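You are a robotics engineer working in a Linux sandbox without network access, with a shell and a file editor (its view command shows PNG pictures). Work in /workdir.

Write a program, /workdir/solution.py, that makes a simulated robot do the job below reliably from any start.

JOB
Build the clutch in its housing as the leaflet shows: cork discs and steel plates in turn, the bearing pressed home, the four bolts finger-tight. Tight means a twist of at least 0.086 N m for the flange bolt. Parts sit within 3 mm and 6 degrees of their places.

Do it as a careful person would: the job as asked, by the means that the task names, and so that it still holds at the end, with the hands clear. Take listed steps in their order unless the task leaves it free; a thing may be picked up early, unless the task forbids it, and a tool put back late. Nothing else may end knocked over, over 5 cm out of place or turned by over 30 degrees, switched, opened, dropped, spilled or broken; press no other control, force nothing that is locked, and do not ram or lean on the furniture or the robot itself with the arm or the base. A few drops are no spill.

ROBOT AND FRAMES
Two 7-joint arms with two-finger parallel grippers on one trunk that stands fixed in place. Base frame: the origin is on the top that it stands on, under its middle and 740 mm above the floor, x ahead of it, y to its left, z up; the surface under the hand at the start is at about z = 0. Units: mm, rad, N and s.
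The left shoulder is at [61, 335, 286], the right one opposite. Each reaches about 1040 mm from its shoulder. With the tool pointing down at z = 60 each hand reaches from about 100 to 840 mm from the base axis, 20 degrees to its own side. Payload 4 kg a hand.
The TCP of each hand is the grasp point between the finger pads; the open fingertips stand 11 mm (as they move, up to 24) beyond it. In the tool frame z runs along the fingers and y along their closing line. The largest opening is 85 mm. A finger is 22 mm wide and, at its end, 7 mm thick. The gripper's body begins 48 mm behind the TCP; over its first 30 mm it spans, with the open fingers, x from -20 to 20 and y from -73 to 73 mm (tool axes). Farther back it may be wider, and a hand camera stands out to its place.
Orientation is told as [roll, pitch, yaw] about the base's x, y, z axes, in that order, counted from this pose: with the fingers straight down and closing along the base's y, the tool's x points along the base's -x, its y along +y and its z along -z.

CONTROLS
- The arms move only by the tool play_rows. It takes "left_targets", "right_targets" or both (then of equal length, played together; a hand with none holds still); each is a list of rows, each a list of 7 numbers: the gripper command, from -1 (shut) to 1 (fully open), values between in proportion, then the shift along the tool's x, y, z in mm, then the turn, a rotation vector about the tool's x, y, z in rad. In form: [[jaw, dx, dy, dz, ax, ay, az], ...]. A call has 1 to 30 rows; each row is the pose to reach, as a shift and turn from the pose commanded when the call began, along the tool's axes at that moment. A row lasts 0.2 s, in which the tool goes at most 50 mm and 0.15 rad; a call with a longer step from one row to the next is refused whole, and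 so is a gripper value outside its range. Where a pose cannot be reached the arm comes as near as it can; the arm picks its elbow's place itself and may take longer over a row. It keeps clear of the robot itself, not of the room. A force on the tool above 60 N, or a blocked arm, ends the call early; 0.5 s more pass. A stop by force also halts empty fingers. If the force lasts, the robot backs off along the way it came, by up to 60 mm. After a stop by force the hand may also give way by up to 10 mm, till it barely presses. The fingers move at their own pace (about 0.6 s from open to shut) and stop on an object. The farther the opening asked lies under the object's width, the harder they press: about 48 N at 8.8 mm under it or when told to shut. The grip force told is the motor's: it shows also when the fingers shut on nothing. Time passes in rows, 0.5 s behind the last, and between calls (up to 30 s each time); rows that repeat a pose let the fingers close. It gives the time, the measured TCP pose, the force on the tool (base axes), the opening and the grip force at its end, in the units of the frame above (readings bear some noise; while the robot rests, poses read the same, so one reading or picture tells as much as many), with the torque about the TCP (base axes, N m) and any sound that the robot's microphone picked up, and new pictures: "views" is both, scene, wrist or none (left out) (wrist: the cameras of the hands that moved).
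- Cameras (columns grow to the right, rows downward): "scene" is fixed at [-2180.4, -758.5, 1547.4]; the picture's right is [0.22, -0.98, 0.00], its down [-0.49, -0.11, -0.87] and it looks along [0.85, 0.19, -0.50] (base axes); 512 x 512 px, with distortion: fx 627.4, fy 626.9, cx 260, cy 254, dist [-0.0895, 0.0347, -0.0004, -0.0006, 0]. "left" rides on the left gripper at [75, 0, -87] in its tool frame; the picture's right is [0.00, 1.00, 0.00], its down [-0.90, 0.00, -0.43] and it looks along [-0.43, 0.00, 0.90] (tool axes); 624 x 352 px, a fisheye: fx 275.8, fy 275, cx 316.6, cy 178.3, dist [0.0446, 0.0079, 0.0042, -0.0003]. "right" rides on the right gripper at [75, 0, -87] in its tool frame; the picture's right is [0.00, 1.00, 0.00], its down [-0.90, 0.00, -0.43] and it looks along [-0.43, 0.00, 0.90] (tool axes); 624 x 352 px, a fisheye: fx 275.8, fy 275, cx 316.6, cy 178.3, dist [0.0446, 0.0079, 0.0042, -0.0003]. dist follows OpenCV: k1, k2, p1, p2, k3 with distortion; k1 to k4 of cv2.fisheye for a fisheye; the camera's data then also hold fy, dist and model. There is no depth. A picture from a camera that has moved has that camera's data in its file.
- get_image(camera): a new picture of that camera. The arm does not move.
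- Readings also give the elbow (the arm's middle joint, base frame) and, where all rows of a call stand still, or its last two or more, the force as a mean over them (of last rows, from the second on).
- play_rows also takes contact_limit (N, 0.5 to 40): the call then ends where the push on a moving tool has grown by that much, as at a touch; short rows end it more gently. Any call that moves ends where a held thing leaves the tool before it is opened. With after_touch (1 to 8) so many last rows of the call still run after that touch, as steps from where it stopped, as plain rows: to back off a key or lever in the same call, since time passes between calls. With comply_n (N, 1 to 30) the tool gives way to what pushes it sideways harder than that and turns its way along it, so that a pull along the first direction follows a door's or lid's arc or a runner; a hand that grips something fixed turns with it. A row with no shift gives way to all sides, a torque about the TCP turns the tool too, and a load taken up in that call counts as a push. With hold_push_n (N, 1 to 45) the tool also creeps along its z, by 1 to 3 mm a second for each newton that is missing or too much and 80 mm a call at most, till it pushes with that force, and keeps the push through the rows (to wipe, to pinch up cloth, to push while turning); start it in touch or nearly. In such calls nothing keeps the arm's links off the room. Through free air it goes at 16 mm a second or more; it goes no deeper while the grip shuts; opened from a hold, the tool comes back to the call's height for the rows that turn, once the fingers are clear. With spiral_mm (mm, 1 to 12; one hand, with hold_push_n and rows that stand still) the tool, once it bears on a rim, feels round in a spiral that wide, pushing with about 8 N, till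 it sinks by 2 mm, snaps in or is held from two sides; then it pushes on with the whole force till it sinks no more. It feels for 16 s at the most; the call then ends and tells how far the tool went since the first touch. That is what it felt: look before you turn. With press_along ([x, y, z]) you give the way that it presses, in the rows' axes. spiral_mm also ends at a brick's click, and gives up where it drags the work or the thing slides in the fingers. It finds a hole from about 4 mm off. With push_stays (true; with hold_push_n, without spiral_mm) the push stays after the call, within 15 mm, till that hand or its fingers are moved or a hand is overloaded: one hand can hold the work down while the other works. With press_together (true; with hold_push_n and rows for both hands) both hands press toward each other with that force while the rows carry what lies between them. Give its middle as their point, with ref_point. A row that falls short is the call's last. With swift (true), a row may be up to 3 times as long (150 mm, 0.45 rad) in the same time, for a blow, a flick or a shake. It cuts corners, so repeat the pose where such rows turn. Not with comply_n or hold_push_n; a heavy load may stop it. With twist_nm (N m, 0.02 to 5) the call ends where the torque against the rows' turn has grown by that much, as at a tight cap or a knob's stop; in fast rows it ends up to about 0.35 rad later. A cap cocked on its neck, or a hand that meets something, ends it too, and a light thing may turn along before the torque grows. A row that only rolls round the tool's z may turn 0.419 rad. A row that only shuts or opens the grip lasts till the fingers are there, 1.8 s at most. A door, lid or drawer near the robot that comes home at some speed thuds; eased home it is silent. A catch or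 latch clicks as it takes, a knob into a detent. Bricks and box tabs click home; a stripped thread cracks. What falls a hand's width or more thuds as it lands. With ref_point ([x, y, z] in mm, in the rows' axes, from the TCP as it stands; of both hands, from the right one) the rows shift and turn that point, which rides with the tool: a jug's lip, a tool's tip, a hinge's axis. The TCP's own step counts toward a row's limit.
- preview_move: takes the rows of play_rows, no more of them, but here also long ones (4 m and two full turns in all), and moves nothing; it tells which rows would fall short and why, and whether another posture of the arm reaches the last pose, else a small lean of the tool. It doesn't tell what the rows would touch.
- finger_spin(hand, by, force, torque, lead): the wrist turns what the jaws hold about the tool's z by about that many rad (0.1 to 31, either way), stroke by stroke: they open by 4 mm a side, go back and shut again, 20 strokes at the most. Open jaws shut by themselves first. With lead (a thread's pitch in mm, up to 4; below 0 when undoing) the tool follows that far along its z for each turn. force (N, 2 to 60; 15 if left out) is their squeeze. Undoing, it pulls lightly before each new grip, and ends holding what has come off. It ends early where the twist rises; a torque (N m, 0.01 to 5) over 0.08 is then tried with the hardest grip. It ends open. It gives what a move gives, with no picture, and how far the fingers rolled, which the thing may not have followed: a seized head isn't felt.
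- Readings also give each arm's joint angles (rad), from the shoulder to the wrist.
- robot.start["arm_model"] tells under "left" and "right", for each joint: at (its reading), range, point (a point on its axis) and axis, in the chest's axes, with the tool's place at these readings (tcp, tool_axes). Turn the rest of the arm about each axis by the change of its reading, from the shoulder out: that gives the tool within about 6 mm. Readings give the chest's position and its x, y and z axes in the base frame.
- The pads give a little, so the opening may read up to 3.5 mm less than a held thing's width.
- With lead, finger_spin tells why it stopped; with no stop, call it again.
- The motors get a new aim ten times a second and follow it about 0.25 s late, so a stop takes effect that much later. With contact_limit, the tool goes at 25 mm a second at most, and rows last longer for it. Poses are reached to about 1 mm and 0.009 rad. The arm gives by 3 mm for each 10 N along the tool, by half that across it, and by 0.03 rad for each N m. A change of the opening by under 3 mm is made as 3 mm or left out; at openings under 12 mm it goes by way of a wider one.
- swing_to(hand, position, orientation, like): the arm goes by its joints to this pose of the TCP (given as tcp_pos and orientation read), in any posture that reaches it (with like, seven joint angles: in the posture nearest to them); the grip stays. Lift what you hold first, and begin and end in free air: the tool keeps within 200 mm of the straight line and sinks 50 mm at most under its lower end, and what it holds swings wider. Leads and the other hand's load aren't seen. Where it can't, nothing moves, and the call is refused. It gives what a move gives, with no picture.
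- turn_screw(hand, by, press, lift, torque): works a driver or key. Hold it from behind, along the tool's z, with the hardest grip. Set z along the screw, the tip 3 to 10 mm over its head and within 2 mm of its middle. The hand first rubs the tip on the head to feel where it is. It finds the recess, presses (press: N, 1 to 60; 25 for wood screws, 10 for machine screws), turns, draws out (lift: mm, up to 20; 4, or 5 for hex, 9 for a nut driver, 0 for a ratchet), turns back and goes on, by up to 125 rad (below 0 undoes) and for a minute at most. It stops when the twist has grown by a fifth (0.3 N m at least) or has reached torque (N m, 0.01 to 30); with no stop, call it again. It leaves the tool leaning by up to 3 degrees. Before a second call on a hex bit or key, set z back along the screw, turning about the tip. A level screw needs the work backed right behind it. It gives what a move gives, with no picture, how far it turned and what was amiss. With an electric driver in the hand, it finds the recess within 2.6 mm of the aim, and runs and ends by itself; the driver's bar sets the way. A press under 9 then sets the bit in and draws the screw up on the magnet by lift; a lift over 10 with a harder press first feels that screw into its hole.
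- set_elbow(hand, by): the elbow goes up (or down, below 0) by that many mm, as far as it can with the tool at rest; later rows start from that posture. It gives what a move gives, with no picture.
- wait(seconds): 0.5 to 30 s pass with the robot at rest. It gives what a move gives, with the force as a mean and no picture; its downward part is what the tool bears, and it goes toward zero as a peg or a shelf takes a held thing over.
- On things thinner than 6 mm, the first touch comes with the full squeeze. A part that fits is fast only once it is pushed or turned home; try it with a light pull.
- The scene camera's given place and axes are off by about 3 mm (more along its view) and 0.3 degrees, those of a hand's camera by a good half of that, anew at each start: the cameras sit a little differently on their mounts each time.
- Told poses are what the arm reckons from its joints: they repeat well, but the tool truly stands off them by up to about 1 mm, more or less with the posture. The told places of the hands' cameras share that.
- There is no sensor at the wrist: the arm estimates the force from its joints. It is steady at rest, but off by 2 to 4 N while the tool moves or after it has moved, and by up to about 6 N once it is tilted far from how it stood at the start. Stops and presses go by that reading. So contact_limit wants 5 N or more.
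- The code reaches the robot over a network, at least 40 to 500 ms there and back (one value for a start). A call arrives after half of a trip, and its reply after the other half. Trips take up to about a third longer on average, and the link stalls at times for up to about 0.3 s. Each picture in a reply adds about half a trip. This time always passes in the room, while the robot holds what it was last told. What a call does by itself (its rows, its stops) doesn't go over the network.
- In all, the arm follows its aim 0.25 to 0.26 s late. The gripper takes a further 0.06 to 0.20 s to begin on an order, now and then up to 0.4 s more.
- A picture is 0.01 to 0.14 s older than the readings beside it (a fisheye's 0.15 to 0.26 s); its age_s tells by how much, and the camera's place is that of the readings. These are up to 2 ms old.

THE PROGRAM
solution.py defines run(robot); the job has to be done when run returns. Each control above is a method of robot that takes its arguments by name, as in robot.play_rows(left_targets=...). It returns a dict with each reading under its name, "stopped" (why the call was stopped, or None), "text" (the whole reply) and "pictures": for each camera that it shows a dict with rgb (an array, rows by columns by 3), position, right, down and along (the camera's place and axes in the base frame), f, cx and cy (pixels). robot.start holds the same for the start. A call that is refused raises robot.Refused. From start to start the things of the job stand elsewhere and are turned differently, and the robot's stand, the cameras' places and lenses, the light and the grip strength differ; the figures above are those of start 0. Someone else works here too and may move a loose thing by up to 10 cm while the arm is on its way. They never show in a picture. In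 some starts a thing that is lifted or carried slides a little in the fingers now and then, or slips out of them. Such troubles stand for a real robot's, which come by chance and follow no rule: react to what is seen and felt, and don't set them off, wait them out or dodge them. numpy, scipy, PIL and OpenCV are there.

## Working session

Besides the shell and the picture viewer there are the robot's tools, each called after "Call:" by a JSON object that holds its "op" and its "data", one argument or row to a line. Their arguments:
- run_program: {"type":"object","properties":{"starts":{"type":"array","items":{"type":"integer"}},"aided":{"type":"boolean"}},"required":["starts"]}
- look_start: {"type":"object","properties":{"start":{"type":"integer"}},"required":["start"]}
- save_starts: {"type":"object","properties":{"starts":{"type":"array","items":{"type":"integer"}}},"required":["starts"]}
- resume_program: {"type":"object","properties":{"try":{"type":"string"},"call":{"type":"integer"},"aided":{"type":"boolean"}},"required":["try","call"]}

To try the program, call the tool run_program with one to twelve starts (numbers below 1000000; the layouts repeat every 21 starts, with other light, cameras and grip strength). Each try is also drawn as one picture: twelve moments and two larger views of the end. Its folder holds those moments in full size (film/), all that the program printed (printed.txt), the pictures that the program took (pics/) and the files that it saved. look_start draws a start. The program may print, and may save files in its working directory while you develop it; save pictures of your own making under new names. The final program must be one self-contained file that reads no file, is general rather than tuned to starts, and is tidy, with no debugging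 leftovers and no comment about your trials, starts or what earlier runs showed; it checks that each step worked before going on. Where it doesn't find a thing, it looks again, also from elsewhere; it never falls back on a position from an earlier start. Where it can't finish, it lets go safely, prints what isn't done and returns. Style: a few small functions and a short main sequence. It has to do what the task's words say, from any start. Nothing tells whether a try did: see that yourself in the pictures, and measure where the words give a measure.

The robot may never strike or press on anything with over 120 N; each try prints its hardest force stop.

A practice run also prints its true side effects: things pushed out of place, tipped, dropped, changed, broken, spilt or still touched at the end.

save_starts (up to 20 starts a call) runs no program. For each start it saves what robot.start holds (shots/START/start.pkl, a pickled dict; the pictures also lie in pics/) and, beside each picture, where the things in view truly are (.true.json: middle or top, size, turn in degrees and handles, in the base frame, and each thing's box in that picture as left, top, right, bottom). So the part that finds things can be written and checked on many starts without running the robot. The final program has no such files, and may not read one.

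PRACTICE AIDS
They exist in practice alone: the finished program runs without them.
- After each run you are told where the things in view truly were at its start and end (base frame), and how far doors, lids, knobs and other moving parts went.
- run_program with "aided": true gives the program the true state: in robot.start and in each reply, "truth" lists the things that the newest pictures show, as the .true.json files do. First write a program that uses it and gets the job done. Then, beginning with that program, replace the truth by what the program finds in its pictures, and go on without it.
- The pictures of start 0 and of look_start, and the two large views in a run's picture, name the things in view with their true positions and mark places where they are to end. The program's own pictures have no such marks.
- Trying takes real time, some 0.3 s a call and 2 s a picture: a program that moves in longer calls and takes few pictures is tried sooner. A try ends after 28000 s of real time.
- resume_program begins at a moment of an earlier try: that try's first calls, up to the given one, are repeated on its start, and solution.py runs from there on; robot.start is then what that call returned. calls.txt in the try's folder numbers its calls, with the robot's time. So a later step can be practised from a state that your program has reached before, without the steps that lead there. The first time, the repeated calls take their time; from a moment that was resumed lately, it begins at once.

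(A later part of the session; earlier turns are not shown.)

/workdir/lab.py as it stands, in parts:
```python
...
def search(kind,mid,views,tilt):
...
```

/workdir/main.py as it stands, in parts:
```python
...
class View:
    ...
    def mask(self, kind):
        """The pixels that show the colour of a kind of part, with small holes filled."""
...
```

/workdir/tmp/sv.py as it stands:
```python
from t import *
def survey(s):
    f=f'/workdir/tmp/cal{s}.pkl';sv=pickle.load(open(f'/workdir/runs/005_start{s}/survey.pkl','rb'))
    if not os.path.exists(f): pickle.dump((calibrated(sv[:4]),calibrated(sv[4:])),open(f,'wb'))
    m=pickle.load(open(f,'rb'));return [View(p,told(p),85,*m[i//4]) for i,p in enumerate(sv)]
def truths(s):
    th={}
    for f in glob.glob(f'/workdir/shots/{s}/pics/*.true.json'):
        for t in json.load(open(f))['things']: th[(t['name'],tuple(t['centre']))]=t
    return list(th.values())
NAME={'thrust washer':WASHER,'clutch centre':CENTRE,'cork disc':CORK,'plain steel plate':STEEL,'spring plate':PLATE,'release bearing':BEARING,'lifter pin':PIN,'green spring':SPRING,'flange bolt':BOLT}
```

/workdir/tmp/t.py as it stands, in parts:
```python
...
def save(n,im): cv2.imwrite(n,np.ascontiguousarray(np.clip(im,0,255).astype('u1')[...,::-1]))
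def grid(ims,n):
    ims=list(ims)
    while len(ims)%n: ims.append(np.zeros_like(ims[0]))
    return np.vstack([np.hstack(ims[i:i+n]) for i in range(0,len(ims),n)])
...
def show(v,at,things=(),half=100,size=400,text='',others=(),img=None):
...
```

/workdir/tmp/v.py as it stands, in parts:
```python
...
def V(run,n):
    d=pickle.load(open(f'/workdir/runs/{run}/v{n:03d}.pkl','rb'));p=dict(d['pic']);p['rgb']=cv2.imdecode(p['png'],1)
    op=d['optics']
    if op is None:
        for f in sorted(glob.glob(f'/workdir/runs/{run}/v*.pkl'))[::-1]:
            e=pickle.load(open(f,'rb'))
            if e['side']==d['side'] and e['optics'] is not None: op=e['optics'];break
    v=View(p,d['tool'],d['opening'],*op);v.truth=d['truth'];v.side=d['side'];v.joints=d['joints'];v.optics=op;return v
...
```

Call:
{"op": "resume_program", "data": {
  "try": "022_start112",
  "call": 183
}}

```text
start 112: the program ran to its end; ended at 346 s after 1 calls; force stops 0; side effects: none; picture: runs/023_start112/film.png
truly, at the start (base frame, mm): thrust washer middle [418.0, 125.0, 18.0], turned -90.0 degrees; clutch centre middle [440.0, -311.0, 27.0], turned -90.0 degrees; cork disc middle [246.0, -135.0, 14.0], turned -78.0 degrees; plain steel plate middle [246.0, -465.0, 13.0], turned -83.0 degrees; cork disc middle [246.0, 15.0, 14.0], turned -60.0 degrees; plain steel plate middle [246.0, -615.0, 13.0], turned -69.0 degrees; cork disc middle [396.0, -135.0, 14.0], turned -42.0 degrees; plain steel plate middle [396.0, -465.0, 13.0], turned -55.0 degrees; cork disc middle [396.0, 15.0, 14.0], turned -24.0 degrees; spring plate middle [280.0, -472.0, 23.0], turned -143.0 degrees; lifter pin middle [391.0, -374.0, 9.0], turned -107.0 degrees; green spring middle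 [161.0, 218.0, 12.0], turned -55.0 degrees; green spring middle [506.0, 131.0, 12.0], turned -113.0 degrees; green spring middle [88.0, -47.0, 12.0], turned 37.0 degrees; green spring middle [548.0, 32.0, 12.0], turned 149.0 degrees; release bearing middle [73.0, -687.0, 5.0], turned -55.0 degrees
truly, at the end (base frame, mm): thrust washer middle [418.0, 125.0, 18.0], turned -90.0 degrees; clutch centre middle [276.0, -300.0, 65.0], turned -90.0 degrees; cork disc middle [246.0, -135.0, 14.0], turned -78.0 degrees; plain steel plate middle [246.0, -465.0, 13.0], turned -83.0 degrees; cork disc middle [246.0, 15.0, 14.0], turned -60.0 degrees; plain steel plate middle [246.0, -615.0, 13.0], turned -69.0 degrees; cork disc middle [396.0, -135.0, 14.0], turned -42.0 degrees; plain steel plate middle [396.0, -465.0, 13.0], turned -55.0 degrees; cork disc middle [396.0, 15.0, 14.0], turned -24.0 degrees; spring plate middle [353.0, 262.0, 9.0], turned -30.0 degrees; lifter pin middle [391.0, -374.0, 9.0], turned -107.0 degrees; green spring middle [161.0, 218.0, 12.0], turned -55.0 degrees; green spring middle [506.0, 131.0, 12.0], turned -113.0 degrees; green spring middle [88.0, -47.0, 12.0], turned 37.0 degrees; green spring middle [548.0, 32.0, 12.0], turned 149.0 degrees; release bearing middle [73.0, -687.0, 5.0], turned -55.0 degrees
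at [354.4 262.2  64.7] 28.8
0 105 8 346.2 130.9 0.0 [0.5 0.8 2.3] 19.8 stopped in row 9 (right hand): the held thing left the tool; the commanded pose is now the measured one
```

```bash
cd /workdir && ./lg 022_start108 225 260 'recog|plan|TROUBLE' 5; ./lg 022_start108 880 980 'recog|plan|TROUBLE in (pick|look)|picked|load' 9; ./lg 022_start58 1060 1300 'recog|TROUBLE|seat|!|let go|press' 16; ./lg 022_start60 300 700 'recog|TROUBLE|!' 9
```

```text
[239] recognise pin [482. -508. 15.] [31, 32, 33] pin [484.3 -507.9 13.2] lean 180.0 yaw 35.5 s0.79 TRUE [484.0, -508.0, 9.0] yaw -150.0 tilt 0 3.5s
[239] plan None 0.7s
[239] plan None 0.3s
[239] plan None 0.4s
[239] plan None 0.3s
...
[900] recognise pin [484. -508. 15.] [132, 133, 134] pin [484.6 -508. 8.5] lean 0.0 yaw 144.4 s0.79 TRUE [484.0, -508.0, 9.0] yaw -150.0 tilt 0 3.1s
[900] plan right w13.6 o25.6 tip8.5 tilt0>tilt0 end[276. 0.3 72.1] c0.7 1.1s
[918] picked v 135 w 14.0
[925] load v 136 w 14.0 [0. 0. 0.] [0. 0. 0.] pin [276.5 0.3 104.2] lean 0.0 yaw -89.0 s0.00 TRUE [276.0, -1.0, 104.0] yaw -92.0 tilt 1
[929] TROUBLE in look_at_load the pin slid in the fingers
[955] recognise pin [485. -508. 8.] [138, 139, 140] pin [483.7 -508.3 13.7] lean 180.0 yaw -61.9 s0.73 TRUE [484.0, -509.0, 9.0] yaw -151.0 tilt 0 3.6s
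[955] plan None 0.3s
[955] plan None 0.3s
[955] plan None 0.4s
...
[1098] recognise bearing [462. -586. 13.] [148, 149, 150] bearing [466.1 -586.2 4.5] lean 0.0 yaw 63.5 s0.64 TRUE [466.0, -587.0, 5.0] yaw -11.0 tilt 0 1.0s
[1105] TROUBLE in pick_up the bearing is no longer there
[1117] recognise bearing [466. -586. 4.] [152, 153, 154] bearing [435.4 -636.7 4.5] lean 0.0 yaw 61.0 s0.61 TRUE [436.0, -637.0, 5.0] yaw -11.0 tilt 0 1.1s
[1131] recognise bearing [435. -637. 5.] [155, 156, 157] bearing [436.9 -636.4 4.5] lean 0.0 yaw 85.2 s0.64 TRUE [436.0, -637.0, 5.0] yaw -11.0 tilt 0 1.0s
[1167] ! right stopped in row 3 (right hand): it sank and bears again, or is held from two sides ['the right tool went since the first touch: [0.0, 0.4, -1.6]'] p [275.8 -98.3 104.3] F [1.1 
[1167] let go at bearing [275.8 -98.4 80.1] lean 0.4 yaw -90.2 s0.00 F [1.1 -2.5 1. ]
[1177] seat v 162 bearing [275.8 -99.5 77.5] lean 11.9 yaw 90.0 s0.75 TRUE [276.0, -100.0, 80.0] yaw 61.0 tilt 16 0.3s
[1177] === press_home
[1207] TROUBLE in press_home the bearing did not snap home
[1209] === press_home
[1231] TROUBLE in press_home the bearing did not snap home
[1232] === press_home
[1254] TROUBLE in press_home the bearing did not snap home
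[1256] === press_home
[1267] ! right None ['heard: snap'] p [277. -98.7 104.7] F [-2.3 -4. 30.1] w 0.0
[1269] press_home done
...
[344] recognise pin [494. -546. 15.] [51, 52, 53] None 3.6s
[368] recognise pin [616. -34. 23.] [54, 55, 56] None 2.2s
[384] recognise pin [180. 196. 15.] [57, 58, 59] None 6.0s
[406] recognise pin [240. -30. 15.] [60, 61, 62] pin [170.8 -130.2 30.8] lean 68.0 yaw 68.3 s0.84 12.6s
[429] recognise pin [171. -130. 31.] [63, 64, 65] pin [172.2 -179.5 25. ] lean 68.0 yaw 80.0 s0.87 3.9s
[429] TROUBLE in set_aside no grasp was found for the pin
[484] recognise pin [172. -180. 25.] [66, 67, 68] pin [173.4 -119.6 31.5] lean 68.0 yaw -59.5 s0.71 TRUE [496.0, -546.0, 9.0] yaw -89.0 tilt 0 7.4s
[499] recognise pin [173. -120. 31.] [69, 70, 71] None 11.9s
[522] recognise pin [382. 16. 23.] [72, 73, 74] None 8.6s
...
```

```bash
cd /workdir/tmp && cat > sets.py <<'E'
"""collects (run, kind, point, views, truth list) from the logs' recognise lines"""
from v import *
import re
def recs(pat,name):
    out=[]
    for d in sorted(glob.glob('/workdir/runs/'+pat)):
        R=d.split('/')[-1];H=None
        for l in open(d+'/log.txt'):
            m=re.search(r'housing housing \[(.*?)\]',l)
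            if m: H=[float(x) for x in m[1].split()]
            m=re.search(r'recognise '+name+r' \[(.*?)\] \[(.*?)\]',l)
            if m and m[2]: out.append((R,np.array(m[1].split(),float),[int(x) for x in m[2].split(',')],H))
    return out
def true_in(R,ns,kind,p,r=30):
    c=[t for n in ns for t in pickle.load(open(f'/workdir/runs/{R}/v{n:03d}.pkl','rb'))['truth'] or [] if NAME.get(t['name']) is kind and gap(t['centre'],p)<r]
    return min(c,key=lambda t:gap(t['centre'],p)) if c else None
def seats(pat,name):
    out=[]
    for d in sorted(glob.glob('/workdir/runs/'+pat)):
        for l in open(d+'/log.txt'):
            m=re.search(r'seat v (\d+) (None|'+name+r').*TRUE \[(.*?)\]',l)
            if m and m[2]!='None': out.append((d.split('/')[-1],int(m[1]),np.array(m[3].split(','),float)))
    return out
E
cat > pins.py <<'E'
from sets import *
ims=[]
for R,ns,p in [('022_start108',(31,32,33),(484,-508,9)),('022_start60',(51,52,53),(496,-546,9))]:
    for n in ns: v=V(R,n);ims.append(show(v,p,half=32,size=200,img=v.rgb*1.6))
for R,ns,p in [('022_start108',(31,32,33),(484,-508,9)),('022_start60',(51,52,53),(496,-546,9))]:
    for n in ns: v=V(R,n);ims.append(show(v,p,half=32,size=200,img=.6*PAL[v.colours]+100*v.mask(PIN)[...,None]))
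for R,n,p in seats('022*','lifter pin')[:6]:
    for k in (n-1,n): v=V(R,k);ims.append(show(v,p,half=40,size=200,img=v.rgb*1.3))
save('o.png',grid(ims[:24],6))
E
python3 pins.py
```

```text
(no output)
```

View /workdir/tmp/o.png

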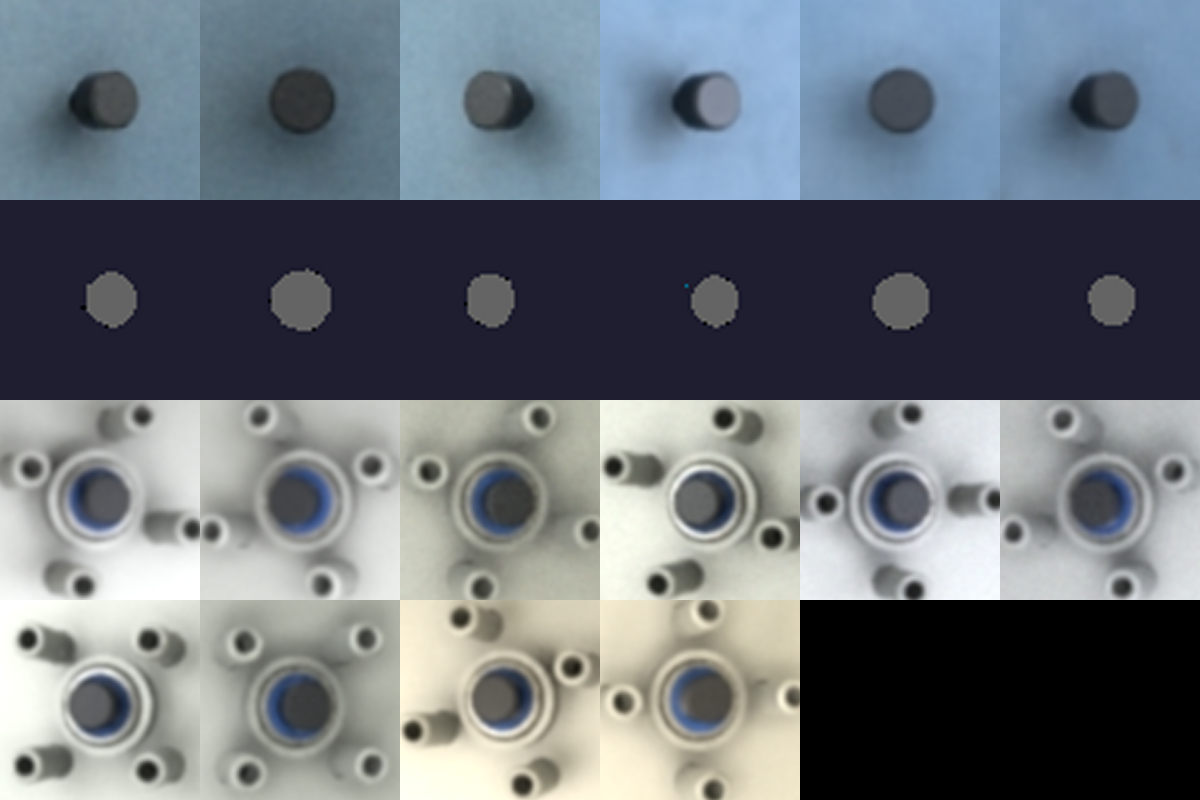

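```bash
cd /workdir; ls; wc -l src/*.py; cat harness.py; cat lg
```

```text
__pycache__
build.sh
dev.py
exp.py
harness.py
lab.py
lg
main.py
old
pics
runs
shots
solution.py
src
start0
tmp
  108 src/a_geometry.py
  160 src/b_parts.py
  210 src/c_view.py
  185 src/d_find.py
  165 src/e_arm.py
  201 src/f_bench.py
   99 src/g_plan.py
  313 src/h_job.py
 1441 total
"""Development harness: logs what main.py does (not part of the final program)."""
import sys,pickle,time,traceback
sys.path.insert(0,'/workdir')
import numpy as np
np.set_printoptions(precision=2,suppress=True,linewidth=200)
import main as M
LOG=open('log.txt','a',buffering=1)
S={'n':0,'robot':None,'clock':0,'truth':None}
def log(*a): print(f"[{S['clock']:.0f}]",*a,file=LOG)
def desc(t):
    if t is None: return 'None'
    T=t.pose;return f'{t.kind.name} {t.middle.round(1)} lean {np.degrees(M.lean(T)):.1f} yaw {np.degrees(np.arctan2(T[1,0],T[0,0])):.1f} s{t.score:.2f}'
def install(robot):
    S['robot']=robot
    call=M.Arm.call
    def call2(self,control,**a):
        r=call(self,control,**a);S['clock']=self.reply['clock']
        odd=[l[:200] for l in self.reply['text'].split('\n') if 'heard' in l or 'out of reach' in l or 'short' in l or 'spiral' in l or 'first touch' in l]
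        if S['clock']>S.get('cap',3500): raise SystemError('clock cap')
        if self.reply['stopped'] or odd: log('   !',self.side,self.reply['stopped'],odd,'p',self.reading('tcp_pos'),'F',self.reading('force'),'w',self.opening)
        return r
    M.Arm.call=call2
    def picture(self):
        r=self.robot.get_image(camera=self.side);p=r['pictures'][self.side];S['n']+=1;p['n']=S['n'];S['truth']=r.get('truth')
        q={k:v for k,v in p.items() if k!='rgb'}
        import cv2
        q['png']=cv2.imencode('.png',np.asarray(p['rgb']))[1]
        pickle.dump(dict(pic=q,tool=self.pose,opening=self.opening,optics=self.optics,side=self.side,truth=r.get('truth'),joints=self.joints),open(f"v{S['n']:03d}.pkl",'wb'))
        remember();return p
    M.Arm.picture=picture
def true_near(t):
    best=None
    for x in S['truth'] or []:
        if t.kind.name.split()[-1] in x['name'] and (t.kind.name!='spring' or 'plate' not in x['name']) and (t.kind.name[:5]!='steel' or 'steel' in x['name']) and (t.kind.name!='spring plate' or 'spring' in x['name']):
            d=np.linalg.norm(np.array(x['centre'])-t.middle)
            if best is None or d<best[0]: best=d,x
    return f"TRUE {best[1]['centre']} yaw {best[1].get('yaw')} tilt {best[1].get('tilt')}" if best else ''
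def guarded(f):
    def g(robot):
        install(robot)
        try: f(robot)
        except SystemError: log('CLOCK CAP')
        except Exception: log(traceback.format_exc());print('CRASH',traceback.format_exc()[-300:])
    return g
ALL={}
def remember():
    for x in S['truth'] or []:
        for k in [k for k in ALL if k[0]==x['name'] and np.linalg.norm(np.array(k[1])-x['centre'])<6]: del ALL[k]
        ALL[(x['name'],tuple(x['centre']))]=x
def tdesc(T): return f"tilt{np.degrees(np.arccos(np.clip(-T[2,2],-1,1))):.0f}{'u' if T[2,0]<-.1 else ''}"
def wrap(owner,name,before=None,after=None):
    f=getattr(owner,name)
    def g(*a,**k):
        if before: before(*a,**k)
        t0=time.process_time()
        try: r=f(*a,**k)
        except M.Trouble as e:
            if not getattr(e,'told',0): e.told=1;log('TROUBLE in',name,e)
            raise
        S['dt']=time.process_time()-t0
        if after: after(r,*a,**k)
        return r
    setattr(owner,name,g)
def st(T): s=M.step_between(np.eye(4),T);return f'{s[:3].round(1)} {np.degrees(s[3:]).round(1)}'
def chatty():
    wrap(M,'build_in',lambda b,s:log('=== build',s.kind.name,s.level,'built',len(b.built),f'cpu {time.process_time():.0f}'))
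    wrap(M,'lies_free',lambda b,k:log('=== lies free',k.kind.name))
    wrap(M,'set_aside',lambda b,s,t,v:log('set aside',desc(t)))
    wrap(M.Bench,'survey',lambda b,s:log('survey',S['n']+1))
    wrap(M.Bench,'locate_housing',None,lambda r,b:log('housing',desc(r)))
    wrap(M.Bench,'recognise',None,lambda r,b,k,p,v,*a,**kk:log(' recognise',k.name,np.round(p),[x.picture['n'] for x in v],desc(r),true_near(r) if r else '',f"{S['dt']:.1f}s") if r or len(a)==0 else 0)
    wrap(M,'plan_move',None,lambda p,b,t,*a:log(' plan',f"{p.arm.side} w{p.grasp.width} o{p.opening} tip{M.lowest(p.arm.shape(p.start@p.grasp.tool,None,p.grasp.width)):.1f} {tdesc(p.start@p.grasp.tool)}>{tdesc(p.end@p.grasp.tool)} end{p.end[:3,3].round(1)} c{p.cost:.1f}" if p else None,f"{S['dt']:.1f}s"))
    wrap(M,'pick_up',None,lambda r,b,t,p:log(' picked v',S['n'],'w',p.arm.opening))
    def b4(arm,g): S['load']=arm.load.pose
    def aft(r,arm,g):
        t=M.Thing(arm.load.kind,arm.pose@arm.load.pose,arm.load.score)
        log('  load v',S['n'],'w',arm.opening,st(np.linalg.inv(S['load'])@arm.load.pose),desc(t),true_near(t))
    wrap(M,'look_at_load',b4,aft)
    wrap(M,'clutch_as_seen',None,lambda r,b,*a,**k:log('  clutch v',S['n'],st(np.linalg.inv(b.housing.pose)@r@b.housing.pose)))
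    wrap(M,'let_go',lambda arm,w:log('  let go at',desc(M.Thing(arm.load.kind,arm.pose@arm.load.pose)),'F',arm.reading('force')))
    wrap(M,'over_seat',None,lambda r,h,*a:log('  seat v',S['n'],desc(r),true_near(r or h),f"{S['dt']:.1f}s"))
    wrap(M,'rub_in',lambda b,h,o:log('  RUB'))
    wrap(M,'is_home',None,lambda r,b,s:log(' HOME' if r else ' NOT HOME'))
    wrap(M,'put_down',None,lambda r,b,p,T:log(' put down',T[:3,3].round()))
    for n in('press_home','tighten'): wrap(M,n,lambda b,t,n=n:log('=== ',n),lambda r,b,t,n=n:log(n,'done'))
    wrap(M,'persist');wrap(M.Bench,'find');wrap(M,'put_in')
def lenient(tries=3):
    M.TRIES=tries;f=M.persist
    def g(action,b,*a):
        try: f(action,b,*a)
        except M.Trouble as e: log('GAVE UP',e)
    M.persist=g
    M.print=lambda *a:log('PRINT',*a)
#!/usr/bin/env python3
"""lg RUN t0 t1 [regex] [max lines]: bounded log viewer"""
import sys,re,glob
a=sys.argv;t0,t1=float(a[2]),float(a[3]);rx=a[4] if len(a)>4 else '';mx=int(a[5]) if len(a)>5 else 25
for d in sorted(glob.glob('/workdir/runs/'+a[1])):
    n=0
    for l in open(d+'/log.txt'):
        m=re.match(r'\[(\d+)\]',l)
        if (not m or t0<=int(m[1])<=t1) and re.search(rx,l):
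            if n==0 and '*' in a[1]: print('##',d.split('/')[-1])
            l=re.sub(r' +',' ',l).replace('[ ','[').replace('; the commanded pose is now the measured one','').replace('the force on the tool changed by as much as was asked; the commanded pose now lies on the row\'s line, as far along as the tool got','TOUCH')
            for x in('thrust ','clutch centre','flange ',' disc','lifter '): l=l.replace(x,'centre' if 'centre' in x else '')
            print(l.rstrip()[:190]);n+=1
            if n>=mx: print('...');break
```

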